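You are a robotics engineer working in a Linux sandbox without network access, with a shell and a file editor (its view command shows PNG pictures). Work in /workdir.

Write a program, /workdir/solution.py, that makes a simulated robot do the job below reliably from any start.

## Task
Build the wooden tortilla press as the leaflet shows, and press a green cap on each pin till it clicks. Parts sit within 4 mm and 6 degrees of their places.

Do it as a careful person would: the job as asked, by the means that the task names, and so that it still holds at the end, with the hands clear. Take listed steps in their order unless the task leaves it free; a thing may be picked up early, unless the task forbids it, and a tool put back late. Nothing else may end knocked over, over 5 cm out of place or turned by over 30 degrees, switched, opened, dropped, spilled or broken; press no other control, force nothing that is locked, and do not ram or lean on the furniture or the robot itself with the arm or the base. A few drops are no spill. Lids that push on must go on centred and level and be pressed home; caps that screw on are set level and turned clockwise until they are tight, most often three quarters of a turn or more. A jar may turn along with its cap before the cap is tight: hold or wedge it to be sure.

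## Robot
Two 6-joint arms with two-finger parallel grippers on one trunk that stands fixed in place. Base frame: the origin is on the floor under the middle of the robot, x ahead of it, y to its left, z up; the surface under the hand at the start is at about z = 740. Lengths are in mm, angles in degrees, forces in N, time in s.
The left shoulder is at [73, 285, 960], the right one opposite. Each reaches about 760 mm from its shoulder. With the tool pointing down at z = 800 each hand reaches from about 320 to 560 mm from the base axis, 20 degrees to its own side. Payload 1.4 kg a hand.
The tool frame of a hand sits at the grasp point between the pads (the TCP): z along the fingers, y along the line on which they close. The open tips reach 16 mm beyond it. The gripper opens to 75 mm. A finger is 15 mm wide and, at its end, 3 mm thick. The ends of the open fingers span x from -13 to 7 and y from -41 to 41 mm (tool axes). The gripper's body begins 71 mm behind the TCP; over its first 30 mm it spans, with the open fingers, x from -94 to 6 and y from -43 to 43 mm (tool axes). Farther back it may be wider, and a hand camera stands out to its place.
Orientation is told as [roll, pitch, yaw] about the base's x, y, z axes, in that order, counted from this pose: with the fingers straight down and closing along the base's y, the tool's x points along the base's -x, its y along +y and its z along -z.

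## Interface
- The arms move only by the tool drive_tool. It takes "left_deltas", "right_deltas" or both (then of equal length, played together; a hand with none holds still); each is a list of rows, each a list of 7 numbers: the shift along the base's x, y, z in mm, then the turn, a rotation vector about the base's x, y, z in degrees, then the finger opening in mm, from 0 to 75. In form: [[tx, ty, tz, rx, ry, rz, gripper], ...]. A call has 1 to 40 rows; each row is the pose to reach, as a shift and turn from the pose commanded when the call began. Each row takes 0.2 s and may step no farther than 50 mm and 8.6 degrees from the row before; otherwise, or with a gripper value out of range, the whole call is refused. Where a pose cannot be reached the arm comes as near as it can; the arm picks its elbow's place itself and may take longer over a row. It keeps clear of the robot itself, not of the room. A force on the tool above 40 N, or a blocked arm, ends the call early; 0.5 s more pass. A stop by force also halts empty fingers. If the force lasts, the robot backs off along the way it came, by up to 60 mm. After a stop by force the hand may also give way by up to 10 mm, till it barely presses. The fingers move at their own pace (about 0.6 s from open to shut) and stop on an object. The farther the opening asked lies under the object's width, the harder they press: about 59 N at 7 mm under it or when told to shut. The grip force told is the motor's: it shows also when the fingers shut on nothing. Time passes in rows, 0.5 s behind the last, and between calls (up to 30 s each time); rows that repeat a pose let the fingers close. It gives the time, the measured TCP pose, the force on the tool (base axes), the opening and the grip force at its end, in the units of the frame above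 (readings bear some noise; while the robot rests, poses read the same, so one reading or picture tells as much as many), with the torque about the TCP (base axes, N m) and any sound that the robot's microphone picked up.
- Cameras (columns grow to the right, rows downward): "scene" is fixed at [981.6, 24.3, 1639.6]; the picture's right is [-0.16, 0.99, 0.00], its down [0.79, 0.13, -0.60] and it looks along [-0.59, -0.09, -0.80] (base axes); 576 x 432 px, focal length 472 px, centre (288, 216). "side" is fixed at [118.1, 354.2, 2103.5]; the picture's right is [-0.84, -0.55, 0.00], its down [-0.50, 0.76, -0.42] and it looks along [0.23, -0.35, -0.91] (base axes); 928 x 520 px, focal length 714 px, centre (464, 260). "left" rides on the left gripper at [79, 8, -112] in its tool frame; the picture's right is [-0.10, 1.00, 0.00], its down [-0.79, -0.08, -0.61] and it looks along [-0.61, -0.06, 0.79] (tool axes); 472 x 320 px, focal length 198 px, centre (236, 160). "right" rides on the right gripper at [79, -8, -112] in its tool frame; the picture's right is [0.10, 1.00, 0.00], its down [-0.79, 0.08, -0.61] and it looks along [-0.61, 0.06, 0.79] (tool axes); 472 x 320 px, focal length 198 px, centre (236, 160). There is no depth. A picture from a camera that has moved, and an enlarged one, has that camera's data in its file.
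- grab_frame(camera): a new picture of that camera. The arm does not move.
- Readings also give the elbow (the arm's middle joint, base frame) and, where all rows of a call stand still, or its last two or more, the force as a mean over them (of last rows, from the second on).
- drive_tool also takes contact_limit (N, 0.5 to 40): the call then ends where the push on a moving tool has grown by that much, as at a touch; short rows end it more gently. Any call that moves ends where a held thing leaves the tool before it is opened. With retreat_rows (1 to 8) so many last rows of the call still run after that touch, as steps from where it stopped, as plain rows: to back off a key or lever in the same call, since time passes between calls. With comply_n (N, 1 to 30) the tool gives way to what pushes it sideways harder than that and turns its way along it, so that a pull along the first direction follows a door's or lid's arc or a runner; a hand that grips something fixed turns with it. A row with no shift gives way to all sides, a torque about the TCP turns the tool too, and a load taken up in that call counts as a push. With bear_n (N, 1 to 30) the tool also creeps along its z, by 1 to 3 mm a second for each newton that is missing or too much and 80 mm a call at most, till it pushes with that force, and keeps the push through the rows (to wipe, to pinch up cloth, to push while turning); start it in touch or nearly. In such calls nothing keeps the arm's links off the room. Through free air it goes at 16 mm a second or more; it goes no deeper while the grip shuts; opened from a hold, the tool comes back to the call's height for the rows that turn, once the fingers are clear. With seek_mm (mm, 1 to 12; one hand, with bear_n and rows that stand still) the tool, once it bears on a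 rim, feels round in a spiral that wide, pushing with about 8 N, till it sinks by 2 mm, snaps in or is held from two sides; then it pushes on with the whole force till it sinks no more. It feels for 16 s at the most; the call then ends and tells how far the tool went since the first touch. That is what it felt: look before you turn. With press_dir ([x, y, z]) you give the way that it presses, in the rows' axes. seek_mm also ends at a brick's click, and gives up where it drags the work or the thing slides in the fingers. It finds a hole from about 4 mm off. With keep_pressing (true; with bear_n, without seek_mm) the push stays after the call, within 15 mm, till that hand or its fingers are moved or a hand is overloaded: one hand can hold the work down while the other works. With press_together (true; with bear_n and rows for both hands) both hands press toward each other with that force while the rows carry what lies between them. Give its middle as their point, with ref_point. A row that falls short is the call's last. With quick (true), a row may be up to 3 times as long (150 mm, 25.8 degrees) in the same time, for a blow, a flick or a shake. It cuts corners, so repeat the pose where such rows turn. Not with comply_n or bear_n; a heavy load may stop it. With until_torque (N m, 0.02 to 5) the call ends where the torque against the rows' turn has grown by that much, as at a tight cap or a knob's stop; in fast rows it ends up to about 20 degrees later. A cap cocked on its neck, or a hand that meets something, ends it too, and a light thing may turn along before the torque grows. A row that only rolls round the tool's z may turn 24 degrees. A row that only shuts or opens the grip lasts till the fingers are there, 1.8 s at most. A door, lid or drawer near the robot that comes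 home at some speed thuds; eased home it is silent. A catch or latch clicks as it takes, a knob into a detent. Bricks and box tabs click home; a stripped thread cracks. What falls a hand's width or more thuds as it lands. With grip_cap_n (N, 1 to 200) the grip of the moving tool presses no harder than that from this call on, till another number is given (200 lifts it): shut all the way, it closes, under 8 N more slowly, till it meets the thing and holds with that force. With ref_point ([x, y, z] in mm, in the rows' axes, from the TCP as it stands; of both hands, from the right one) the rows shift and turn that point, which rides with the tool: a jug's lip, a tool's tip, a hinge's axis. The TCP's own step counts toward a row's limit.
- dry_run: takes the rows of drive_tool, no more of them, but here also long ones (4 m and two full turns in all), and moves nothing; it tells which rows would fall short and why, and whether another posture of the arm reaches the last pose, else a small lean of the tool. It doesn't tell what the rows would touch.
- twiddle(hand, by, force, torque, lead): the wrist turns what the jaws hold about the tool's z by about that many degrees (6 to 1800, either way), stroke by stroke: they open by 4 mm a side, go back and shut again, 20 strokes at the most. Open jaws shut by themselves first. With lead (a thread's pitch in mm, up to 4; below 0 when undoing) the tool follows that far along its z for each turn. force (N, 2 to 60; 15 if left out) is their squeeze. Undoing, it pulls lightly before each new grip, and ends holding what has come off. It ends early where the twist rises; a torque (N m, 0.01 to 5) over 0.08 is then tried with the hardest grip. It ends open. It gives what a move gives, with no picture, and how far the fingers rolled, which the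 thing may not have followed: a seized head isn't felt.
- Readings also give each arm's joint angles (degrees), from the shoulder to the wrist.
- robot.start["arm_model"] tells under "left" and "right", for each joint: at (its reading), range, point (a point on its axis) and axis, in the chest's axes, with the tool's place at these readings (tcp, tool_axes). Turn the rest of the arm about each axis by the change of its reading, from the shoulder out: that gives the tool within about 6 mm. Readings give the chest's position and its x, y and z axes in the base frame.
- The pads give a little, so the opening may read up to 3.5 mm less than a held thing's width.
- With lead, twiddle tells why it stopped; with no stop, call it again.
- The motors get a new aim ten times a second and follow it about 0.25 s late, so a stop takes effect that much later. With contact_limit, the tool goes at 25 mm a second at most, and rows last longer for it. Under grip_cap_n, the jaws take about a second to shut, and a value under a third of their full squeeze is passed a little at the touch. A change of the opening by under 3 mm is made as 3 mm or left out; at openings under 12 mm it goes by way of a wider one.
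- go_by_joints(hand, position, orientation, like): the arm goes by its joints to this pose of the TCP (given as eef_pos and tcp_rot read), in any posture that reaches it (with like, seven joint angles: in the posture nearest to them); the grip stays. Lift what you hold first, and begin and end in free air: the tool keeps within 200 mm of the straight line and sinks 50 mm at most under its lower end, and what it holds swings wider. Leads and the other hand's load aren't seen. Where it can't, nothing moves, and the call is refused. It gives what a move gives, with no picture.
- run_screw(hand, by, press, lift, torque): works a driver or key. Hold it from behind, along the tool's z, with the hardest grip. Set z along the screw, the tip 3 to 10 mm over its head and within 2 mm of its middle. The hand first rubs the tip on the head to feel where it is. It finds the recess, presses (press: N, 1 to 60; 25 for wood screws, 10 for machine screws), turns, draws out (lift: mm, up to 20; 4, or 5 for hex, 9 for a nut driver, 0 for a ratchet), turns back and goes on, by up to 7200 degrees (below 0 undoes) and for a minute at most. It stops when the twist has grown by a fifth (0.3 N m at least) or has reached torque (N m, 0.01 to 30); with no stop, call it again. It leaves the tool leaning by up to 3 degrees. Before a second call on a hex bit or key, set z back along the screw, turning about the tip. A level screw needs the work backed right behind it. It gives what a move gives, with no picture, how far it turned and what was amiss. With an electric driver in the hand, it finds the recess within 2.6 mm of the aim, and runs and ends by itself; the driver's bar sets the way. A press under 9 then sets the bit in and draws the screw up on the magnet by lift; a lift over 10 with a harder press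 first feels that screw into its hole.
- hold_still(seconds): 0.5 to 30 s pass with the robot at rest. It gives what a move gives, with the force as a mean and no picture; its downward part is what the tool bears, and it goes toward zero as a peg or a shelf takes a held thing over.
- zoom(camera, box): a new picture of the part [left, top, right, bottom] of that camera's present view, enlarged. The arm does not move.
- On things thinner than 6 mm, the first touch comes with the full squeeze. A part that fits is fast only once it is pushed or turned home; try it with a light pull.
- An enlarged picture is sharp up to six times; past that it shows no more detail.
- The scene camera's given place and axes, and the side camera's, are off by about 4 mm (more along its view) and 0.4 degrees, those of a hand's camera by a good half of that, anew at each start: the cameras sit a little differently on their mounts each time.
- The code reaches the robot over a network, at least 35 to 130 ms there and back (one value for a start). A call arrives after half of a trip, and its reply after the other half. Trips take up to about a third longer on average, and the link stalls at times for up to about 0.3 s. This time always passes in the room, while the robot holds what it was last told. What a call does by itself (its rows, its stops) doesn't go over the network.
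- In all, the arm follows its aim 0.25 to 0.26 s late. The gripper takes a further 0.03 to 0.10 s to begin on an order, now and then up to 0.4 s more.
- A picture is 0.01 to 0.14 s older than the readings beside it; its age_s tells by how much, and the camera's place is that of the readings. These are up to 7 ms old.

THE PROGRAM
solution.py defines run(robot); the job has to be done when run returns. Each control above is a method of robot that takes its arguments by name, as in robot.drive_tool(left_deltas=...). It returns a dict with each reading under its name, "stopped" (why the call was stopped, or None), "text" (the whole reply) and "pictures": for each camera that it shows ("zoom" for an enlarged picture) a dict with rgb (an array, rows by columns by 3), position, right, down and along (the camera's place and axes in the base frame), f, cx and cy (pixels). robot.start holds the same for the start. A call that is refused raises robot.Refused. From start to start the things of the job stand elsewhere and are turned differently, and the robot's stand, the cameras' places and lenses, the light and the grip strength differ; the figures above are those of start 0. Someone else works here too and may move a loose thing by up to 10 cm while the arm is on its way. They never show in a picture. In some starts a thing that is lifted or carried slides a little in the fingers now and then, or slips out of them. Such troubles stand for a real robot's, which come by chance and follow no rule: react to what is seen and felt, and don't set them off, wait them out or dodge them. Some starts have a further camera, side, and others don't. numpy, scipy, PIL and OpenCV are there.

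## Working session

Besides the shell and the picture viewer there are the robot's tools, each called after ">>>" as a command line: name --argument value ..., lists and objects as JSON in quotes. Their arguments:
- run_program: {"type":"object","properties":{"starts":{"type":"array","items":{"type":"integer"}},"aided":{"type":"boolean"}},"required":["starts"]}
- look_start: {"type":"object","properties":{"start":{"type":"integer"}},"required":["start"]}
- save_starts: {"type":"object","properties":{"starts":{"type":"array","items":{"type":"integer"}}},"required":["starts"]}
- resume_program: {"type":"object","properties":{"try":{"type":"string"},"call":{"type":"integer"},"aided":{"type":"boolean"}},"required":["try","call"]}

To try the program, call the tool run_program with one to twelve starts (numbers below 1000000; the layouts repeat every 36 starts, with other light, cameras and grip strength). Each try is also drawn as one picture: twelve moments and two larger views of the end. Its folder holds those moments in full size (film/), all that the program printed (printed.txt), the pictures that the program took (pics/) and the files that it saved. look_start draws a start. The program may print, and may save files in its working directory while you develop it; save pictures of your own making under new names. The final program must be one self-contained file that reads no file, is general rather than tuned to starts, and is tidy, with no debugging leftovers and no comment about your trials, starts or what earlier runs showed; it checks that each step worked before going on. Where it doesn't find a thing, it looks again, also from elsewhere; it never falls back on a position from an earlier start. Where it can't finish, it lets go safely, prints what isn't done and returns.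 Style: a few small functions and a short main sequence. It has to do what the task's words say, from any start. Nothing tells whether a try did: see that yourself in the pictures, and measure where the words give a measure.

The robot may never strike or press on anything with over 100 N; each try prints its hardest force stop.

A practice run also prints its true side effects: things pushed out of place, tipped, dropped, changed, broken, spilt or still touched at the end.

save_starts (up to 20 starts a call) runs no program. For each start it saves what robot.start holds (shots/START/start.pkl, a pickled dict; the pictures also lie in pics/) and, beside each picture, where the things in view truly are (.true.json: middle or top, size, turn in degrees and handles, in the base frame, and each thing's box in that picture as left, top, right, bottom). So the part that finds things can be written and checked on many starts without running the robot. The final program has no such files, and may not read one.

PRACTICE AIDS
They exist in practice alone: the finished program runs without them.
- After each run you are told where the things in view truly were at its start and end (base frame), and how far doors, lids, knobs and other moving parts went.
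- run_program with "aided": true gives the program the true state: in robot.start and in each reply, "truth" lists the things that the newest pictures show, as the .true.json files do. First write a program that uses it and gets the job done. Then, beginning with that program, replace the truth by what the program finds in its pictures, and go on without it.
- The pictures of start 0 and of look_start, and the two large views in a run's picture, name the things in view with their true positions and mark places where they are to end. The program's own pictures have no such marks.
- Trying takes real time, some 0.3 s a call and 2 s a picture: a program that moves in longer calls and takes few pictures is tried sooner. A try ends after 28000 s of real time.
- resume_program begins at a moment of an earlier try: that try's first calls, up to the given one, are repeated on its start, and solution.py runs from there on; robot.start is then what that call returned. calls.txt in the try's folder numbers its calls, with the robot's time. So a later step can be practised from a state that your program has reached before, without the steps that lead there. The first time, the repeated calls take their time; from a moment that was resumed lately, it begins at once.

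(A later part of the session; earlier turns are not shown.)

```bash
cd /workdir && ls && cat build.sh && wc -l lib/*.py && cat lib/a_geometry.py lib/b_shapes.py
```

```text
__pycache__
an1.py
an2.py
an3.py
an4.py
an5.py
an6.py
an7.py
build.sh
cache
cal0.pkl
cal1.pkl
cal2.pkl
cal4.pkl
cal_test.py
cams0.pkl
ck.py
devlog.py
dimfit.py
dims.py
dry.py
grip.py
kin0.py
lib
load.py
logtools.py
lst.py
m.png
m1.png
mkviews.py
mkworld.py
mont.py
par.sh
pics
rect.py
runs
shots
showlog.py
solution.py
src
start0
t1.py
t10.py
t11.py
t12.py
t13.py
t14.py
t15.py
t16.py
t2.py
t3.py
t4.py
t5.py
t6.py
t7.py
t8.py
t9.py
vis0.py
xa.py
xb.py
xc.py
xcommon.py
xd.py
xe.py
xf.py
xg.py
#!/bin/bash
# usage: build.sh [extra files...]  -> solution.py
cd /workdir
cat lib/a_geometry.py lib/b_shapes.py lib/c_vision.py lib/b2_parts.py lib/d_arm.py lib/e_rig.py lib/f_motion.py lib/g_look.py $(ls lib/[h-y]_*.py 2>/dev/null) "$@" > solution.py
python3 -m py_compile solution.py && wc -l solution.py
   81 lib/a_geometry.py
   79 lib/b2_parts.py
  118 lib/b_shapes.py
  190 lib/c_vision.py
  163 lib/d_arm.py
   91 lib/e_rig.py
  122 lib/f_motion.py
   81 lib/g_look.py
  145 lib/h_find.py
   35 lib/i_survey.py
  120 lib/j_plan.py
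   51 lib/k_jobs.py
  135 lib/l_handle.py
   30 lib/m_cap.py
 1441 total
"""Builds the wooden tortilla press: posts, lid, pin, lever, pin, caps.

The cameras match the edges of known shapes, which places the parts and calibrates the arms.
Lengths are in mm and angles in degrees; a pose is a 4x4 matrix in the base frame.
"""
import dataclasses
import functools
import itertools

import cv2
import numpy as np
from numpy.linalg import inv, norm
from scipy.linalg import block_diag
from scipy.spatial.transform import Rotation

X, Y, Z = np.eye(3)
RAD = np.pi / 180
RANDOM = np.random.default_rng(0)


class Setback(Exception):
    """A step did not work out."""


# ---------------------------------------------------------------- geometry

def pose(shift=(0, 0, 0), turn=(0, 0, 0)):
    """Pose(s) from shift(s) and rotation vector(s)."""
    shift, turn = np.broadcast_arrays(np.asarray(shift, float), np.asarray(turn, float))
    T = np.zeros(shift.shape[:-1] + (4, 4))
    T[..., :3, :3] = Rotation.from_rotvec(turn.reshape(-1, 3) * RAD).as_matrix().reshape(shift.shape + (3,))
    T[..., :3, 3], T[..., 3, 3] = shift, 1
    return T


def spin(axis, angle):
    return pose(turn=np.multiply.outer(angle, axis))


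def rotvec(T):
    R = T[..., :3, :3]
    return Rotation.from_matrix(R.reshape(-1, 3, 3)).as_rotvec().reshape(R.shape[:-1]) / RAD


def gap(A, B):
    """Shift and turn that lead from A to B, in A's axes."""
    D = inv(A) @ B
    return np.concatenate([D[..., :3, 3], rotvec(D)], -1)


def nudge(T, step):
    return T @ pose(step[..., :3], step[..., 3:])


def carry(T, points):
    """Points (n, 3) as placed by the pose(s) T."""
    return np.asarray(points, float) @ T[..., :3, :3].swapaxes(-1, -2) + T[..., None, :3, 3]


def moved(T, shift):
    return pose(shift) @ T


def between(A, B, count):
    """Poses on the straight way from A to B, without A."""
    return nudge(A, np.outer(np.arange(1, count + 1) / count, gap(A, B)))


def unit(v):
    return v / np.maximum(norm(v, axis=-1, keepdims=True), 1e-9)


def spread(shift, turn):
    """Covariance of a pose from its deviations in shift and in turn."""
    return np.diag(np.r_[np.broadcast_to(shift, 3), np.broadcast_to(turn, 3)] ** 2.0)


def grid(*axes):
    return np.array(list(itertools.product(*axes)), float)


# ---------------------------------------------------------------- shapes

class Shape:
    """Boxes that fill a thing, and points along the edges that a camera sees of it."""

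    def __init__(self, boxes, edges=(), step=1.5, pitch=14):
        self.boxes = np.array(boxes, float)
        rows = [np.zeros((0, 12))]
        for number, (a, b, outward, radius, opening) in enumerate(edges):
            count = max(1, round(norm(b - a) / step))
            points = a + np.outer((np.arange(count) + .5) / count, b - a)
            rows.append(np.c_[points, np.tile(np.r_[unit(b - a), outward, radius, opening, number], (count, 1))])
        rows = np.vstack(rows)
        self.points, self.along, self.outward = rows[:, :3], rows[:, 3:6], rows[:, 6:9]
        self.radius, self.opening, self.edge = rows[:, 9], rows[:, 10], rows[:, 11].astype(int)
        self.flat = ~self.outward.any(1) & (self.radius == 0)
        self.hole = self.points[self.flat].sum(0, keepdims=True) / max(1, self.flat.sum())
        self.core = self.boxes[0].mean(0) + np.ptp(self.boxes[0], axis=0) * grid(*[(-0.25, 0.25)] * 3)
        self.skin = np.unique(np.vstack([box_skin(*box, pitch) for box in self.boxes]), axis=0)
        self.middle, self.half = (self.skin.max(0) + self.skin.min(0)) / 2, np.ptp(self.skin, axis=0) / 2


def box_skin(low, high, pitch):
    points = grid(*(np.linspace(a, b, int(np.ceil((b - a) / pitch)) + 1) for a, b in zip(low, high)))
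    return points[((points == low) | (points == high)).any(1)]


def prism(outline, axis, low, high, radius=0.0, ends=(0, 1)):
    """Rounded edges of a convex outline (counter-clockwise about the axis) drawn out from low to high."""
    up = np.eye(3)[axis]
    corners = np.roll(np.c_[np.zeros(len(outline)), outline], axis, 1)
    normals = unit(np.cross(np.roll(corners, -1, 0) - corners, up))
    lines = [(c + low * up, c + high * up, m, n) for c, m, n in zip(corners, normals, np.roll(normals, 1, 0))]
    for end in ends:
        rim = corners + (low, high)[end] * up
        lines += [(a, b, n, (2 * end - 1) * up) for a, b, n in zip(rim, np.roll(rim, -1, 0), normals)]
    edges = []
    for a, b, m, n in lines:
        inset, trim = radius * (m + n) / (1 + m @ n), radius * unit(b - a)
        edges.append((a - inset + trim, b - inset - trim, unit(m + n), radius, norm(m - n) / 2))
    return edges


def rectangle(low, high):
    return np.array([low[:2], (high[0], low[1]), high[:2], (low[0], high[1])], float)


def block(low, high, radius=0.0, ends=(0, 1)):
    return prism(rectangle(low, high), 2, low[2], high[2], radius, ends)


def polygon(radius, sides):
    angles = (np.arange(sides) + .5) * 2 * np.pi / sides
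    return radius * np.c_[np.cos(angles), np.sin(angles)]


def mark(outline, axis, centre):
    """A flat outline on a face: the rim of a hole, or a print."""
    corners = np.roll(np.c_[np.zeros(len(outline)), outline], axis, 1) + centre
    return [(a, b, np.zeros(3), 0, 0) for a, b in zip(corners, np.roll(corners, -1, 0))]


def bore(half, y, z, radius=4.7):
    return [edge for x in (-half, half) for edge in mark(polygon(radius, 12), 0, (x, y, z))]


def rod(start, end, radius):
    return [(start * X, end * X, np.zeros(3), side * radius, 0) for side in (-1, 1)]


def stage_shape():
    """The work board with its rack, stops and pin rests, and the press bed on it."""
    bed, plank = ((-80, -140, 0), (80, 140, 28)), ((-230, -400, -12), (100, 400, 0))
    blocks = [((27, -390, 0), (63, -175, 13.8)), ((81, -60, 0), (91, 60, 9.6)), ((-91, -60, 0), (-81, 60, 9.6)),
              ((-30, 141, 0), (30, 151, 9.6)), ((-30, -151, 0), (30, -141, 9.6))]
    rests = [((-33, y - 10, 0), (-27, y + 10, 6)) for y in (-210, -280)]
    edges = block(*bed, 1) + block(*plank, 1) + [edge for box in blocks for edge in block(*box, 0.2, ends=[1])]
    edges += mark(polygon(68, 48), 2, (0, 0, 28))
    for x, y in grid((-21.8, 21.8), (-112, 112)):
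        edges += mark(rectangle((-7.3, -11.3), (7.3, 11.3)), 2, (x, y, 28))
    for y in (-200, -255, -310, -365):
        edges += mark(rectangle((-7.8, -11.8), (7.8, 11.8)), 2, (45, y, 13.8))
    return Shape([bed, plank] + blocks + rests, edges, 2)


def leaflet_shape():
    face = (-151, -210, -3), (151, 210, 0)
    return Shape([face], block(*face, ends=[1]), 4, 40)


def post_shape(height):
    top, shoulder = height / 2, 23.8 - height / 2
    body, tenon = ((-6.9, -15.85, shoulder), (6.9, 15.85, top)), ((-6.9, -10.75, -top), (6.9, 10.75, shoulder))
    flush = lambda edge: edge[0][2] < shoulder + 1 and abs(edge[0][1] - edge[1][1]) > 20
    edges = [edge for edge in block(*body, 0.7) if not flush(edge)] + block(*tenon, 0.7, ends=[0])
    return Shape([body, tenon], edges + bore(6.9, 0, top - 17.5))


def lid_shape():
    plate, batten = ((-80, -80, 0), (80, 80, 21.5)), ((-13.9, -72, 21.5), (13.9, 126.7, 46))
    return Shape([plate, batten], block(*plate, 3) + block(*batten, 0.5) + bore(13.9, 112, 33.6))


def lever_shape():
    box = (-14, -138.5, -12), (14, 138.5, 12)
    return Shape([box], block(*box, 2.2) + bore(14, -123.5, 0))


def pin_shape():
    edges = prism(polygon(10.9, 8), 0, -44, -28, 0.8) + rod(-27, 39, 3.85) + mark(polygon(2.2, 8), 0, (44, 0, 0))
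    return Shape([((-44, -9, -9), (-28, 9, 9)), ((-28, -3.5, -3.5), (44, 3.5, 3.5))], edges, 1)


def cap_shape():
    edges = prism(polygon(10.9, 8), 0, -9.3, 9.3, 0.6) + mark(polygon(4.4, 12), 0, (-9.3, 0, 0))
    return Shape([((-9.3, -9, -9), (9.3, 9, 9))], edges, 1)
```

```bash
cd /workdir && cat lib/c_vision.py lib/b2_parts.py
```

```text
# ---------------------------------------------------------------- measuring in pictures

class Body:
    """A thing or a camera with its pose and that pose's covariance; a held thing rides on a hand's camera."""

    def __init__(self, name, shape=None, local=None, cov=None):
        self.name, self.shape, self.local, self.cov, self.parent = name, shape, local, cov, None

    @property
    def T(self):
        return self.local if self.parent is None else self.parent.T @ self.local

    def attach(self, parent):
        T = self.T
        self.parent, self.local = parent, T if parent is None else inv(parent.T) @ T


class View:
    """A picture, with the camera that took it and the solids that hid things from it then."""

    def __init__(self, picture, camera, blockers=()):
        self.camera, self.blockers, self.rgb = camera, list(blockers), picture['rgb']
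        self.f, self.centre = picture['f'], np.array([picture['cx'], picture['cy']])
        self.size = np.array(self.rgb.shape[1::-1])
        self.image = cv2.GaussianBlur(self.rgb.astype(np.float32), (0, 0), 0.7)

    def project(self, points):
        x, y, z = (inv(self.camera.T)[:3, :3] @ points.T).astype(np.float32) + np.float32(inv(self.camera.T)[:3, 3:])
        depth = np.maximum(z, 1)
        return np.array([self.f * x / depth + self.centre[0], self.f * y / depth + self.centre[1]]).T, depth

    def holds(self, pixels, depth, border=5):
        (u, v), (width, height) = pixels.T, self.size - border
        return (u > border) & (v > border) & (u < width) & (v < height) & (depth > 20)


def first_hit(eye, points, bodies, shrink=0.0):
    """For each ray from the eye, at which share of the way to its point it first meets one of the bodies."""
    share, ways = np.full(len(points), np.inf), unit(points - eye)
    for body in bodies:
        T = inv(body.T)
        start = T[:3, :3] @ eye + T[:3, 3]
        towards = (body.shape.middle - start) @ T[:3, :3]
        rays = np.flatnonzero((ways @ towards) ** 2 > towards @ towards - body.shape.half @ body.shape.half)
        if len(rays):
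            slowness = 1 / (T[:3, :3] @ (points[rays] - eye).T + 1e-9)
            boxes = body.shape.boxes + np.array([[shrink], [-shrink]]) - start
            a, b = (boxes[:, k].T[..., None] * slowness[:, None] for k in (0, 1))
            near, far = functools.reduce(np.maximum, np.minimum(a, b)), functools.reduce(np.minimum, np.maximum(a, b))
            share[rays] = np.minimum(share[rays], np.where((near < far) & (near > 0), near, np.inf).min(0))
    return share


def outline(view, body, chosen=slice(None)):
    """Where the body's rounded edges show: world points, pixels, depths, normals in the picture, blur in mm."""
    shape, T, camera = body.shape, body.T, view.camera.T
    points = carry(T, shape.points[chosen])
    along, outward = shape.along[chosen] @ T[:3, :3].T, shape.outward[chosen] @ T[:3, :3].T
    across = np.cross(along, unit(points - camera[:3, 3]))
    slant = norm(across, axis=1)
    across = unit(across)
    facing = np.sum(outward * np.cross(along, across), 1)
    crease = facing > shape.opening[chosen] + 1e-6
    side = np.where(np.sum(across * outward, 1, keepdims=True) < 0, -across, across)
    points = points + np.where(crease[:, None], outward, side) * shape.radius[chosen, None]
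    shows = (facing >= -shape.opening[chosen]) & (slant > 0.2)
    return points, *view.project(points), unit(across @ camera[:3, :2]), crease * shape.radius[chosen] / 2, shows


def visible_edges(view, body, solids, spacing=5):
    """Numbers of the body's edge points that the view shows, a few pixels apart."""
    points, pixels, depth, _, _, shows = outline(view, body)
    chosen = np.flatnonzero(shows & view.holds(pixels, depth))
    cell = (pixels[chosen] // spacing).astype(int) @ (1, 1000) + body.shape.edge[chosen] * 1000000
    chosen = chosen[np.unique(cell, return_index=True)[1]]
    return chosen[first_hit(view.camera.T[:3, 3], points[chosen], solids + view.blockers, 0.7) > 1]


def edge_peaks(view, pixels, normals, reach, most=6):
    """Offsets and strengths of the clearest changes of colour across each expected edge."""
    offsets = np.arange(-reach - 1, reach + 1.1, 0.5)
    line = pixels[:, None] + offsets[:, None] * normals[:, None] - 0.5
    beside = (normals[:, ::-1] * (-1.5, 1.5))[:, None]
    colours = sum(cv2.remap(view.image, np.float32(line + k * beside), None, cv2.INTER_LINEAR,
                            borderMode=cv2.BORDER_REPLICATE) for k in (-1, 0, 1)) / 3
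    change = (colours[:, 2:] - colours[:, :-2]) / (cv2.blur(colours, (13, 1))[:, 1:-1] + 12)
    grey = change.mean(-1)
    strength = np.sqrt(grey ** 2 + 3 * ((change - grey[..., None]) ** 2).sum(-1))
    before, here, after = strength[:, :-2], strength[:, 1:-1], strength[:, 2:]
    peak = np.where((here > before) & (here >= after) & (here > 0.025), here, 0)
    where = offsets[2:-2] + np.clip((before - after) / np.minimum(before - 2 * here + after, -1e-9), -2, 2) / 4
    best = np.argsort(-peak, 1)[:, :most]
    peak = np.take_along_axis(peak, best, 1)
    return np.take_along_axis(where, best, 1), peak / (peak + 0.12)


def measure(view, body, solids, free, prior, doubt):
    """The body's edge points in a view: how they move with the free poses, and where edges lie near them."""
    chosen = visible_edges(view, body, solids)
    if not len(chosen):
        return None
    points, pixels, depth, normals, blur, _ = outline(view, body, chosen)
    pull = np.c_[normals, -np.sum((pixels - view.centre) * normals, 1) / view.f] * (view.f / depth)[:, None]
    pull = pull @ view.camera.T[:3, :3].T
    slopes = np.zeros((len(chosen), len(free), 6))
    for mover, sign in ((body, 1), (body.parent, 1), (view.camera, -1)):
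        if mover in free:
            R, origin = mover.T[:3, :3], mover.T[:3, 3]
            slopes[:, free.index(mover)] += sign * np.c_[pull @ R, np.cross(points - origin, pull) @ R * RAD]
    slopes = slopes.reshape(len(chosen), -1)
    noise = np.hypot(0.6, (0.15 + blur) * view.f / depth)
    width = np.sqrt(np.sum(slopes @ prior * slopes, 1))
    offsets, strengths = edge_peaks(view, pixels, normals, int(np.clip(2.5 * np.median(np.hypot(noise, doubt * width)) + 1, 3, 40)))
    edge = body.shape.edge[chosen]
    weight = 1 / (1 + np.bincount(edge)[edge] / 6)
    return slopes, offsets, strengths, noise, width, weight, body.shape.flat[chosen]


def fit(views, bodies, free, solids=None, doubts=(1, 0.3, 0.05)):
    """Adjusts the free poses till the bodies' edges lie on those in the views.

    Returns, for each view and body, how well each edge point agrees with the picture and whether it is a flat mark.
    """
    prior, starts = block_diag(*[b.cov for b in free]), [b.local for b in free]
    state = np.zeros(len(prior))
    for doubt in doubts:
        found = {(v, b): m for v in views for b in bodies
                 if (m := measure(v, b, solids or bodies, free, prior, doubt))}
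        if not found:
            return {}
        slopes, offsets, strengths, noise, width, weight, flat = map(np.concatenate, zip(*found.values()))
        step = np.zeros(len(prior))
        for share in np.linspace(doubt, doubt * 0.3, 8):
            sigma = np.hypot(noise, share * width)
            votes = strengths * np.exp(-0.5 * ((offsets - (slopes @ step)[:, None]) / sigma[:, None]) ** 2)
            votes /= votes.sum(1, keepdims=True) + 0.08
            agreed = votes.sum(1)
            trust = weight / np.hypot(noise, share * width / 3) ** 2
            information = (slopes.T * (agreed * trust)) @ slopes + inv(prior)
            step = np.linalg.solve(information, slopes.T @ (trust * (votes * offsets).sum(1)) - inv(prior) @ state)
        state += step
        for body, start, change in zip(free, starts, state.reshape(-1, 6)):
            body.local = nudge(start, change)
    for k, body in enumerate(free):
        body.cov = inv(information)[6 * k:6 * k + 6, 6 * k:6 * k + 6]
    pieces = np.split(np.c_[agreed, flat], np.cumsum([len(m[0]) for m in found.values()])[:-1])
    return dict(zip(found, pieces))


def agreement(found, body, marks_only=False):
    """The share of the body's expected edges that the pictures bear out, and their number."""
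    agreed, flat = np.vstack([np.zeros((0, 2))] + [piece for key, piece in found.items() if key[1] is body]).T
    agreed = agreed[flat >= marks_only]
    return agreed.sum() / (len(agreed) + 1e-3), len(agreed)


# ---------------------------------------------------------------- searching in pictures

def edge_maps(view, normals, blur, mask=1):
    """For each direction across an edge, how clearly such an edge passes near each pixel."""
    logs = np.log(view.image + 12)
    grey = logs.mean(-1, keepdims=True)
    logs = np.dstack([grey, (logs - grey) * 1.7])
    dx, dy = cv2.Sobel(logs, -1, 1, 0) / 4, cv2.Sobel(logs, -1, 0, 1) / 4
    xx, xy, yy = (np.einsum('ijk,ijk->ij', a, b) * mask for a, b in ((dx, dx), (dx, dy), (dy, dy)))
    maps = []
    for u, v in normals:
        lead = np.maximum((xx - yy) * (u * u - v * v) + 4 * xy * u * v, 0) / (u * u + v * v + 1e-6) / np.sqrt(xx + yy + 1e-6)
        clear = cv2.dilate(np.float32(lead / (lead + 0.1)), np.ones((2 * int(blur - 0.3) + 1,) * 2))
        maps.append(cv2.GaussianBlur(clear, (0, 0), 0.7 * blur))
    return maps


def swivel(view, bodies):
    """Turns the view's camera, within its doubt, to where the bodies' edges agree best with the picture."""
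    found = [outline(view, body, visible_edges(view, body, bodies, 12)) for body in bodies]
    points, normals = (np.vstack([f[k] for f in found]) for k in (0, 3))
    if len(points) < 20:
        return
    local = carry(inv(view.camera.T), points)
    span = 2.5 * np.sqrt(np.diag(view.camera.cov)[3:] + np.diag(view.camera.cov)[:3].max() / (np.median(local[:, 2]) * RAD) ** 2)
    pitch = 2.5 / view.f / RAD
    turns = grid(*(np.arange(-np.ceil(s / p), np.ceil(s / p) + 1) * p for s, p in zip(span, (pitch, pitch, 2.5 * pitch))))
    seen = np.float32(local) @ np.float32(pose(turn=turns)[:, :3, :3])
    pixels = np.clip(view.f * seen[..., :2] / seen[..., 2:] + view.centre, 0, view.size - 1).astype(int)
    direction = np.round(np.arctan2(normals[:, 1], normals[:, 0]) * 8 / np.pi).astype(int) % 8
    scores = np.array(edge_maps(view, spin(Z, np.arange(8) * 22.5)[:, :2, 0], 2))[direction, pixels[..., 1], pixels[..., 0]].mean(1)
    view.camera.local = view.camera.local @ pose(turn=turns[scores.argmax()])


# ---------------------------------------------------------------- the parts

LIGHT, DARK = ((0.18, 0.09), (-0.34, 0.12)), ((0.46, 0.13), (-0.3, 0.17))
RED, GREEN, WHITE = ((0.78, 0.18), (-0.09, 0.11)), ((-0.34, 0.09), (-0.36, 0.1)), ((0.07, 0.12), (-0.1, 0.12))


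class Part(Body):
    """A loose thing, with its hue, the ways it can rest and be gripped, and its weight in N."""

    def __init__(self, name, shape, hue, rests, grips=(), weight=0):
        super().__init__(name, shape)
        self.hue, self.weight, self.seat = hue, weight, None
        self.grips, self.widths, self.costs = (np.array([grip[k] for grip in grips]) for k in range(3))
        radius = norm(shape.skin, axis=1).max()
        self.grain = 4 if radius < 200 else 8
        self.yaw_step = min(20, 2.2 * self.grain / radius / RAD)
        self.rests = grounded(shape, pose(turn=rests))
        leans = [spin(axis, angle) @ T for T in self.rests for axis in (X, Y) for angle in (-25, 25)]
        self.leans = grounded(shape, np.array(leans))


def grounded(shape, poses):
    return moved(poses, -carry(poses, shape.skin)[..., 2].min(-1)[:, None] * Z)


def grips(closing, down, width, points, tilts, reach):
    """Tool poses in a part's frame whose fingers reach that far down past a point, with their widths and costs.

    A positive tilt leans the hand toward its camera.
    """
    ends, found = gripper_shape(0).skin[gripper_shape(0).skin[:, 2] > -1], []
    for sign, point, tilt in itertools.product((1, -1), points, tilts):
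        axes = np.array([np.cross(sign * closing, down), sign * closing, down]).T
        T = pose(point, rotvec(axes)) @ spin(Y, -tilt) @ pose((3, 0, -8))
        found.append((moved(T, (reach - ((carry(T, ends) - point) @ down).max()) * down), width, ((tilt - 10) / 60) ** 2))
    return found


def all_round(ways, axis, step):
    return [(S @ T, *rest) for S in spin(axis, np.arange(0, 360, step)) for T, *rest in ways]


def make_post(name, height, hue):
    top, spots = [height / 2 * Z], np.outer((height / 2 - 18, 0, 20 - height / 2), Z)
    ways = grips(X, -Z, 14, top, range(-60, 61, 10), 26) + grips(Y, -Z, 32, top, range(-60, 61, 10), 26)
    flat = grips(Y, X, 32, spots, (-30, -15, 0, 15, 25, 35, 45), 5) + grips(X, Y, 14, spots, range(-30, 46, 15), 12)
    rests = [0 * X, 180 * X, 90 * X, -90 * X, 90 * Y, -90 * Y]
    return Part(name, post_shape(height), hue, rests, ways + all_round(flat, Z, 180), height / 350)


def make_lid():
    ways = grips(X, -Z, 28, [(0, y, 35) for y in (4, -12, 20)], range(-30, 51, 10), 10)
    return Part('lid', lid_shape(), DARK, [0 * X], ways, 4.0)


def make_lever():
    ways = grips(X, -Z, 28, np.outer((0, -30, 30), Y), range(-30, 51, 10), 8)
    return Part('lever', lever_shape(), DARK, [0 * X, 90 * Y], all_round(ways, Y, 180), 1.3)


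def make_pin():
    ways = grips(Y, -Z, 20, [-39 * X], range(-10, 51, 10), 7.5)
    return Part('pin', pin_shape(), RED, [0 * X], all_round(ways, X, 45), 0.35)


def make_cap():
    ways = grips(Y, -Z, 20, [3 * X, 8 * X], range(-45, 46, 15), 7.5)
    return Part('cap', cap_shape(), GREEN, [0 * X, 90 * Y, -90 * Y], all_round(ways, X, 45), 0.1)


def make_leaflet():
    return Part('leaflet', leaflet_shape(), WHITE, [-60 * Y])


def make_parts():
    posts = [make_post(*kind) for kind in [('tall post', 99.8, DARK)] * 2 + [('short post', 74.6, LIGHT)] * 2]
    return [make_leaflet(), make_lid(), make_lever(), make_pin(), make_pin(), make_cap(), make_cap(), *posts]
```

```bash
cd /workdir && cat lib/d_arm.py lib/e_rig.py lib/f_motion.py
```

```text
# ---------------------------------------------------------------- the arms

LOWER = np.array([-148, -88, 2, -88, 2, -118.])
UPPER = np.array([173, 118, 175, 88, 178, 118.])
FRICTION = np.array([0.28, 0.45, 0.3, 0.65, 0.68, 0.5])  # degrees by which a joint trails its aim
LOAD_FRICTION = np.array([0, 0.085, 0.07, 0.15, 0.15, 0])  # and by how many more for each N m
JUMP = np.array([0.06, 0.15, 0.25, 0.18, 0.15, 0.18])  # degrees by which a sticking joint misses a short step
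STIFFNESS = np.array([80, 80, 80, 10, 10, 10]) * 1000 * RAD  # N mm for each degree
WRIST_TO_TOOL = pose((44, 0, 166.3))
LINK_SHAPES = {1: Shape([((-45, -50, -40), (45, 50, 305))], pitch=40), 2: Shape([((-100, -45, -35), (35, 45, 280))], pitch=40),
               3: Shape([((-70, -38, 35), (70, 38, 108)), ((-35, -45, -35), (35, 45, 40))], pitch=25),
               6: Shape([((-14, -14, -126), (78, 14, -108)), ((76, -20, -130), (105, 20, -100))])}
OFFSET, DRIFT, SAG, PLAY, BASE, MOUNT = (slice(k, k + 6) for k in range(0, 36, 6))
DOUBTS = np.r_[1, 1, 1, 3, 3, 3, [0.08] * 6, 0.1, 0.2, 0.2, 0.5, 0.5, 0.5, [0.08] * 6,
               10, 10, 5, 0.7, 0.7, 0.7, 2.5, 2.5, 2.5, 0.3, 0.3, 0.3]


@functools.cache
def gripper_shape(width):
    boxes = [((-96, -52, -86), (9, 52, -58)), ((-92, -30, -140), (-14, 30, -86))]
    for back, front in itertools.pairwise((-58, -46, -37, -28, -20, -12, -6, 0, 5, 10, 13, 16)):
        heel = np.interp(back, (-51, -37, -22, 0, 16), (-93, -55, -40, -20, -7))
        thickness = np.interp(back, (-55, 0, 16), (27, 7, 3))
        boxes += [((heel, y, back), (7, y + thickness, front)) for y in (width / 2, -width / 2 - thickness)]
    return Shape(boxes)


def weight_torques(q):
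    """Roughly what the arm's own weight asks of each joint, in N m."""
    upper, fore, hand = np.moveaxis(np.cumsum(q[..., 1:4], -1) * RAD, -1, 0)
    side = (q[..., 4] - 90) * RAD
    wrist = (1.07 + 0.55 * np.cos(side)) * np.sin(hand)
    elbow = wrist + 4.9 * np.sin(fore) - 1.4 * np.cos(fore)
    return np.stack([0 * side, elbow + 8.5 * np.sin(upper), elbow, wrist, 0.55 * np.cos(hand) * np.sin(side), 0 * side], -1)


def picture_pose(picture):
    axes = np.array([picture['right'], picture['down'], picture['along']]).T
    return pose(picture['position'], rotvec(axes))


def leverage(T, frame, shift=np.zeros(3), turn=np.zeros(3)):
    """How the pose T moves, in its own axes, when a frame that carries it shifts and turns in that frame's axes."""
    D = inv(T) @ frame
    shift, turn = D[:3, :3] @ shift, D[:3, :3] @ turn
    return np.r_[shift + np.cross(D[:3, 3], turn) * RAD, turn]


class Arm:
    """One arm: its kinematics, and a running estimate of how far it truly is from what its motors read."""

    def __init__(self, name, start):
        self.name, self.sign = name, 1 if name == 'right' else -1
        self.stand = pose((60, -300 * self.sign, 960))
        self.axes = (self.sign * Z, Y, Y, Y, self.sign * X, self.sign * Z)
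        self.errors, self.cov = np.zeros(36), np.diag(DOUBTS ** 2)
        self.mount = inv(self.told_pose(start)) @ picture_pose(start['pictures'][name])
        self.camera = Body(name)
        self.q = np.delete(start[name + '_joint angles'], 2)
        self.lean, self.drags, self.grip, self.held = np.zeros(6), np.zeros((2, 6)), 75.0, None
        self.read(start)
        self.aim = self.q

    def told_pose(self, reply):
        T = pose(reply[self.name + '_eef_pos'])
        T[:3, :3] = Rotation.from_euler('xyz', reply[self.name + '_tcp_rot'], degrees=True).as_matrix() * (-1, 1, -1)
        return T

    def frames(self, q, stand):
        """The frames of the six joints and of the tool."""
        shifts = ((0, 0, 0), (20, 0, 0), (0, 0, 264), (-60, 0, 245), (0, 0, 74), (0, 0, 0))
        angles = np.moveaxis(q - (0, 0, 0, 0, 90, 0), -1, 0)
        steps = [pose(shift, np.multiply.outer(angle, axis)) for shift, angle, axis in zip(shifts, angles, self.axes)]
        return list(itertools.accumulate([stand, *steps, WRIST_TO_TOOL], np.matmul))[1:]

    def ideal_tool(self, q):
        return self.frames(q, self.stand)[-1]

    def bend(self, q):
        """True joint angles less the read ones."""
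        e = self.errors
        return e[OFFSET] + e[DRIFT] + e[SAG] * weight_torques(q) + e[PLAY] * self.lean

    def true_frames(self, q):
        return self.frames(q + self.bend(q), nudge(self.stand, self.errors[BASE]))

    def jacobian(self, frames, T):
        return np.array([leverage(T, frame, turn=axis) for frame, axis in zip(frames, self.axes)]).T

    def solve(self, T):
        """Joint readings at which the tool truly stands at the pose(s) T; NaN where it cannot."""
        W = inv(nudge(self.stand, self.errors[BASE])) @ T @ inv(WRIST_TO_TOOL)
        x, y, z = np.moveaxis(W[..., :3, 3], -1, 0)
        swing = np.arctan2(y, x)
        M = spin(Z, -swing / RAD) @ W
        pitch = np.arctan2(M[..., 0, 2], M[..., 2, 2]) % (2 * np.pi)
        out, up, forearm = np.hypot(x, y) - 20 - 74 * np.sin(pitch), z - 74 * np.cos(pitch), np.hypot(60, 245)
        cosine = (out ** 2 + up ** 2 - 264 ** 2 - forearm ** 2) / (2 * 264 * forearm)
        fold = np.arccos(np.clip(cosine, -1, 1))
        shoulder = np.arctan2(out, up) - np.arctan2(forearm * np.sin(fold), 264 + forearm * cosine)
        elbow = fold + np.arctan2(60, 245)
        q = np.stack([self.sign * swing, shoulder, elbow, pitch - shoulder - elbow,
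                      np.pi / 2 - self.sign * np.arcsin(np.clip(M[..., 1, 2], -1, 1)),
                      self.sign * np.arctan2(M[..., 1, 0], M[..., 1, 1])], -1) / RAD
        return np.where(np.abs(cosine)[..., None] < 1, q - self.bend(q), np.nan)

    def read(self, reply):
        """Takes in a reply's readings; the tool's read pose refines the rounded joint angles."""
        q = np.delete(reply[self.name + '_joint angles'], 2)
        frames = self.frames(q, self.stand)
        rows = np.vstack([np.eye(6), self.jacobian(frames, frames[-1]) * np.repeat([[0.4], [1]], 3, 0)])
        miss = gap(frames[-1], self.told_pose(reply)) * np.repeat([0.4, 1], 3)
        q = q + np.linalg.lstsq(rows, np.r_[np.zeros(6), miss], rcond=None)[0]
        keep = np.ones(36)
        keep[DRIFT] = np.exp(-norm(q - self.q) / 25)
        self.errors, self.cov = self.errors * keep, self.cov * np.outer(keep, keep) + np.diag(DOUBTS ** 2 * (1 - keep ** 2))
        self.lean = np.where(np.abs(q - self.q) > 0.15, np.sign(q - self.q), self.lean)
        self.q, self.width = q, reply[self.name + '_width']
        self.predict()

    def predict(self):
        frames = self.true_frames(self.q)
        self.tool = frames[-1]
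        self.expected = self.camera.local = nudge(self.tool @ self.mount, self.errors[MOUNT])
        J, stand = self.jacobian(frames, self.expected), nudge(self.stand, self.errors[BASE])
        base = np.array([leverage(self.expected, stand, unit6[:3], unit6[3:]) for unit6 in np.eye(6)]).T
        self.slopes = np.hstack([J, J, J * weight_torques(self.q), J * self.lean, base, np.eye(6)])
        self.camera.cov = self.slopes @ self.cov @ self.slopes.T + spread(0.1, 0.02)

    def learn(self):
        """Passes what the pictures told of the camera's pose on to the estimate of the errors."""
        before = self.slopes @ self.cov @ self.slopes.T + spread(0.1, 0.02)
        gain = self.cov @ self.slopes.T @ inv(before)
        self.errors = self.errors + gain @ gap(self.expected, self.camera.local)
        self.cov = self.cov - gain @ (before - self.camera.cov) @ gain.T
        self.predict()

    def solids(self, q=None, width=None):
        """The gripper and the links, at one posture or at many."""
        frames = self.true_frames(self.q if q is None else q)
        hand = Body(self.name, gripper_shape(round(self.width if width is None else width)), frames[-1])
        return [hand] + [Body(self.name, shape, frames[k]) for k, shape in LINK_SHAPES.items()]

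    def lag(self, q, way):
        """By how much the joints trail their aims when they go that way, from -1 to 1."""
        learnt = self.drags[0] * (1 - way) / 2 + self.drags[1] * (1 + way) / 2
        return way * (FRICTION + LOAD_FRICTION * np.abs(weight_torques(q))) + learnt

    def give(self, q, force, tip):
        """How far beyond q the soft joints must aim to push with a force at the tip, and to bear the load."""
        frames = self.true_frames(q)
        loads = [(force, frames[-1] @ tip)]
        if self.held:
            loads.append((self.held.weight * Z, frames[-1] @ self.grasp()))
        torques = sum(np.stack([np.sum(np.cross(T[..., :3, 3] - frame[..., :3, 3], push) * (frame[..., :3, :3] @ axis), -1)
                                for frame, axis in zip(frames, self.axes)], -1) for push, T in loads)
        return torques / STIFFNESS

    def grasp(self):
        """The held part's pose in the tool's frame."""
        return inv(self.tool) @ self.held.T


# ---------------------------------------------------------------- driving and looking

class Rig:
    """The robot with its two arms, its fixed cameras, and the things that it knows of."""

    def __init__(self, robot):
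        self.robot, self.heard, self.setbacks = robot, '', 0
        self.left, self.right = self.arms = [Arm(name, robot.start) for name in ('left', 'right')]
        self.lenses = robot.start['pictures']
        self.fixed = [Body(name, None, picture_pose(picture), spread(4, 0.4))
                      for name, picture in self.lenses.items() if name not in ('left', 'right')]
        self.stage, self.parts, self.furniture = Part('stage', stage_shape(), DARK, [0 * X]), [], []

    def other(self, arm):
        return self.left if arm is self.right else self.right

    def holder(self, part):
        return next((arm for arm in self.arms if arm.held is part), None)

    def placed(self):
        return [part for part in self.parts if part.local is not None]

    def things(self):
        return self.furniture + [self.stage] + self.placed()

    def obstacles(self, arm):
        return [thing for thing in self.things() if thing is not arm.held] + self.other(arm).solids()

    def take(self, reply):
        self.heard += reply['text']
        for arm in self.arms:
            arm.read(reply)
        return reply

    def drive(self, paths, **options):
        """Plays lists of joint aims, one for each arm that is to move."""
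        length = max(map(len, paths.values()))
        paths = {arm: np.array([arm.aim, *path] + [path[-1]] * (length - len(path))) for arm, path in paths.items()}
        splits = np.ceil(np.max([stride(arm, path, 46, 8) for arm, path in paths.items()], 0) + 1e-6)
        marks = np.concatenate([k + np.arange(1, n + 1) / n for k, n in enumerate(splits)])
        for first in range(0, len(marks), 40):
            rows = {}
            for arm, path in paths.items():
                aims = np.array([np.interp(marks[first:first + 40], range(length + 1), joint) for joint in path.T]).T
                start, poses = arm.ideal_tool(arm.aim), arm.ideal_tool(aims)
                rows[arm.name + '_deltas'] = np.c_[poses[:, :3, 3] - start[:3, 3], rotvec(poses @ inv(start)),
                                                   np.full(len(aims), arm.grip)].tolist()
                arm.aim = aims[-1]
            reply = self.take(self.robot.drive_tool(**rows, **options))
            if reply['stopped']:
                note('STOPPED', reply['stopped'], [line for line in reply['text'].split('\n') if not line.startswith(('left_', 'right_', 'chest'))])
                for arm in paths:
                    self.regain(arm, reply)
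                raise Setback(reply['stopped'])
        return reply

    def regain(self, arm, reply):
        """After a call that ended early, makes the arm aim at where it is."""
        arm.aim = arm.q
        self.take(self.robot.go_by_joints(hand=arm.name, position=list(reply[arm.name + '_eef_pos']),
                                          orientation=list(reply[arm.name + '_tcp_rot'])))

    def blockers(self, camera):
        return [body for arm in self.arms for body in arm.solids()[:1 if arm.camera is camera else None]]

    def snap(self, camera, point=None, span=None):
        """A view from the camera; with a span, enlarged to show about that many mm around the point."""
        blockers = self.blockers(camera)
        if span is None:
            return View(self.robot.grab_frame(camera=camera.name)['pictures'][camera.name], camera, blockers)
        whole = View(self.lenses[camera.name], camera)
        (pixel,), (depth,) = whole.project(point[None])
        half = whole.size / 2 * np.clip(span * whole.f / depth / whole.size[1], 1 / 6, 1)
        pixel = np.clip(pixel, half, whole.size - half)
        box = np.round(np.r_[pixel - half, pixel + half]).tolist()
        return View(self.robot.zoom(camera=camera.name, box=box)['pictures']['zoom'], camera, blockers)


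def stride(arm, postures, shift, turn):
    """How many times that shift or turn the tool moves from each posture to the next."""
    poses = arm.ideal_tool(postures)
    moves = gap(poses[:-1], poses[1:])
    return np.maximum(norm(moves[:, :3], axis=1) / shift, norm(moves[:, 3:], axis=1) / turn)


def steps(arm, start, end, shift=35, turn=7):
    """Postures from start to end, at most that many mm and degrees apart."""
    count = int(8 * stride(arm, np.linspace(start, end, 9), shift, turn).max()) + 1
    return list(np.linspace(start, end, count + 1)[1:])


# ---------------------------------------------------------------- moving

PARKED = np.array([-25, -10, 100, 70, 90, 0.])
STILL, HERE = np.zeros(3), np.eye(4)


def clearance(movers, obstacles, most=30.0):
    """The least distance between the movers, at each of their many poses, and the obstacles."""
    least = np.full(len(movers[0].local), most)
    for mover in movers:
        skin, middle, half = mover.shape.skin, mover.shape.middle, mover.shape.half
        for body in obstacles:
            local = inv(body.T) @ mover.local
            centres, extents = carry(local, [middle])[:, 0], np.abs(local[:, :3, :3]) @ half
            for low, high in body.shape.boxes:
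                near = np.maximum(low - centres - extents, centres - extents - high).max(1) < least
                if near.any():
                    points = np.float32(local[near, :3, :3]) @ np.float32(skin.T) + np.float32(local[near, :3, 3:])
                    apart = np.maximum(np.float32(low)[:, None] - points, points - np.float32(high)[:, None])
                    least[near] = np.minimum(least[near], apart.max(1).min(1))
    return least


def strain(q):
    """How near postures are to the joints' limits and to a stretched elbow; infinite if too near."""
    room = np.nan_to_num(np.minimum(q - LOWER - (0, 0, 20, 0, 0, 0), UPPER - q))
    return np.where(room.min(-1) > 6, np.exp(np.minimum(6 - room, 0) / 10).sum(-1), np.inf)


def room_along(rig, arm, postures):
    movers = arm.solids(postures, max(arm.width, arm.grip))
    if arm.held:
        movers.append(Body('load', arm.held.shape, movers[0].local @ arm.grasp()))
    return clearance(movers, rig.obstacles(arm))


def route(rig, arm, goal):
    """Joint aims that take the arm to the goal, well clear of everything."""
    ends = np.array([arm.q, goal])
    end_room, end_places = room_along(rig, arm, ends), arm.ideal_tool(ends)[:, :3, 3]
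    for attempt in range(80):
        vias = ends + attempt ** 0.5 * (RANDOM.normal(0, 2, (2, 6)) * (attempt > 3) + (0, -7, 0, 5, 0, 0))
        stops = [arm.q, *vias[:2 * (attempt > 0)], goal]
        if np.isinf(strain(vias)).any() and attempt:
            continue
        path = np.array([q for a, b in itertools.pairwise(stops) for q in steps(arm, a, b, 15, 4)])
        away = norm(arm.ideal_tool(path)[:, None, :3, 3] - end_places, axis=-1)
        if (room_along(rig, arm, path) >= np.minimum((end_room - 3 + 0.15 * away).min(1), 25 - attempt / 6)).all():
            return [q for a, b in itertools.pairwise(stops) for q in steps(arm, a, b)]
    raise Setback(f'no free way for the {arm.name} arm')


def travel(rig, arm, goal):
    """Goes round all obstacles to a posture, and eases into it."""
    if np.isnan(goal).any():
        raise Setback(f'out of the {arm.name} arm\'s reach')
    path = np.array([arm.q, *route(rig, arm, goal)])
    last = np.linspace(path[-2], goal, 11)[[5, 8, 9, 10]]
    play(rig, arm, np.vstack([path[1:-1], last]))


def aims_for(arm, postures, force=STILL, tip=HERE):
    """Aims that make the joints pass through the postures in spite of friction and load."""
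    ahead = postures[np.minimum(np.arange(len(postures)) + 1, len(postures) - 1)]
    behind = np.vstack([arm.q, arm.q, postures])[:len(postures)]
    lags = arm.lag(postures, np.clip((ahead - behind) / 0.12, -1, 1))
    return np.clip(postures + lags + arm.give(postures, force, tip), LOWER + 3, UPPER - 3)


def play(rig, arm, postures, force=STILL, tip=HERE):
    """Goes through the postures, and learns from the last stretch how far the joints trail."""
    if np.isnan(postures).any():
        raise Setback(f'out of the {arm.name} arm\'s reach')
    stretch = postures[-1] - np.vstack([arm.q, postures])[-6:][0]
    reply = rig.drive({arm: aims_for(arm, postures, force, tip)})
    arm.drags += 0.25 * np.clip(postures[-1] - arm.q, -0.6, 0.6) * (np.outer((-1, 1), stretch) > 2)
    return reply


def glide(rig, arm, target, tip=HERE, force=STILL, pace=5.0):
    """Moves the tip (a frame riding on the tool) straight to the target, by about pace mm a row."""
    start = arm.tool @ tip
    way = gap(start, target)
    count = int(max(norm(way[:3]), 3 * norm(way[3:])) / pace) + 2
    shares = np.r_[0.02, np.arange(1, count) / (count - 0.6), 1]
    return play(rig, arm, arm.solve(nudge(start, np.outer(shares, way)) @ inv(tip)), force, tip)


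def creep(rig, arm, target, tip, within, force=STILL):
    """A short step toward the target, by those of the sticky joints that are likeliest to bring the tip within the bounds."""
    here, within = arm.tool @ tip, np.array(within)
    miss, slopes = gap(here, target) / within, arm.jacobian(arm.true_frames(arm.q), here) / within[:, None]
    used = grid(*[(0, 1)] * 6)[1:]
    changes = np.linalg.pinv(slopes * used[:, None]) @ miss * used
    scatter = used * JUMP * norm(slopes, axis=0) * np.where(changes * arm.lean < 0, 1.5, 1)
    change = changes[np.argmin(norm(miss - changes @ slopes.T, axis=1) ** 2 + norm(scatter, axis=1) ** 2)]
    way, rest = np.sign(change), arm.q + arm.give(arm.q, STILL, tip)
    lag = np.where(way * (arm.aim - rest - arm.lag(arm.q, way)) > 0, arm.aim - rest, arm.lag(arm.q, way))
    lag = np.clip(lag, arm.lag(arm.q, -1) - 0.6, arm.lag(arm.q, 1) + 0.6)
    aim = np.clip(arm.q + arm.give(arm.q, force, tip) + lag + change, LOWER + 3, UPPER - 3)
    rig.drive({arm: aim - np.outer((0.8, 0.5, 0.25, 0), change)})


def settle(rig, arm, target, tip=HERE, within=(1, 1, 1, 1, 1, 1), tries=7):
    """Creeps up on the target till the tip is within the bounds."""
    for _ in range(tries):
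        if (np.abs(gap(arm.tool @ tip, target)) < within).all():
            return True
        creep(rig, arm, target, tip, within)
    return False


def set_grip(rig, arm, opening):
    arm.grip = float(min(opening, 75))
    rig.drive({arm: [arm.aim] * 4})


def park(rig, arm):
    if norm(arm.q - PARKED) > 10:
        travel(rig, arm, PARKED)
```

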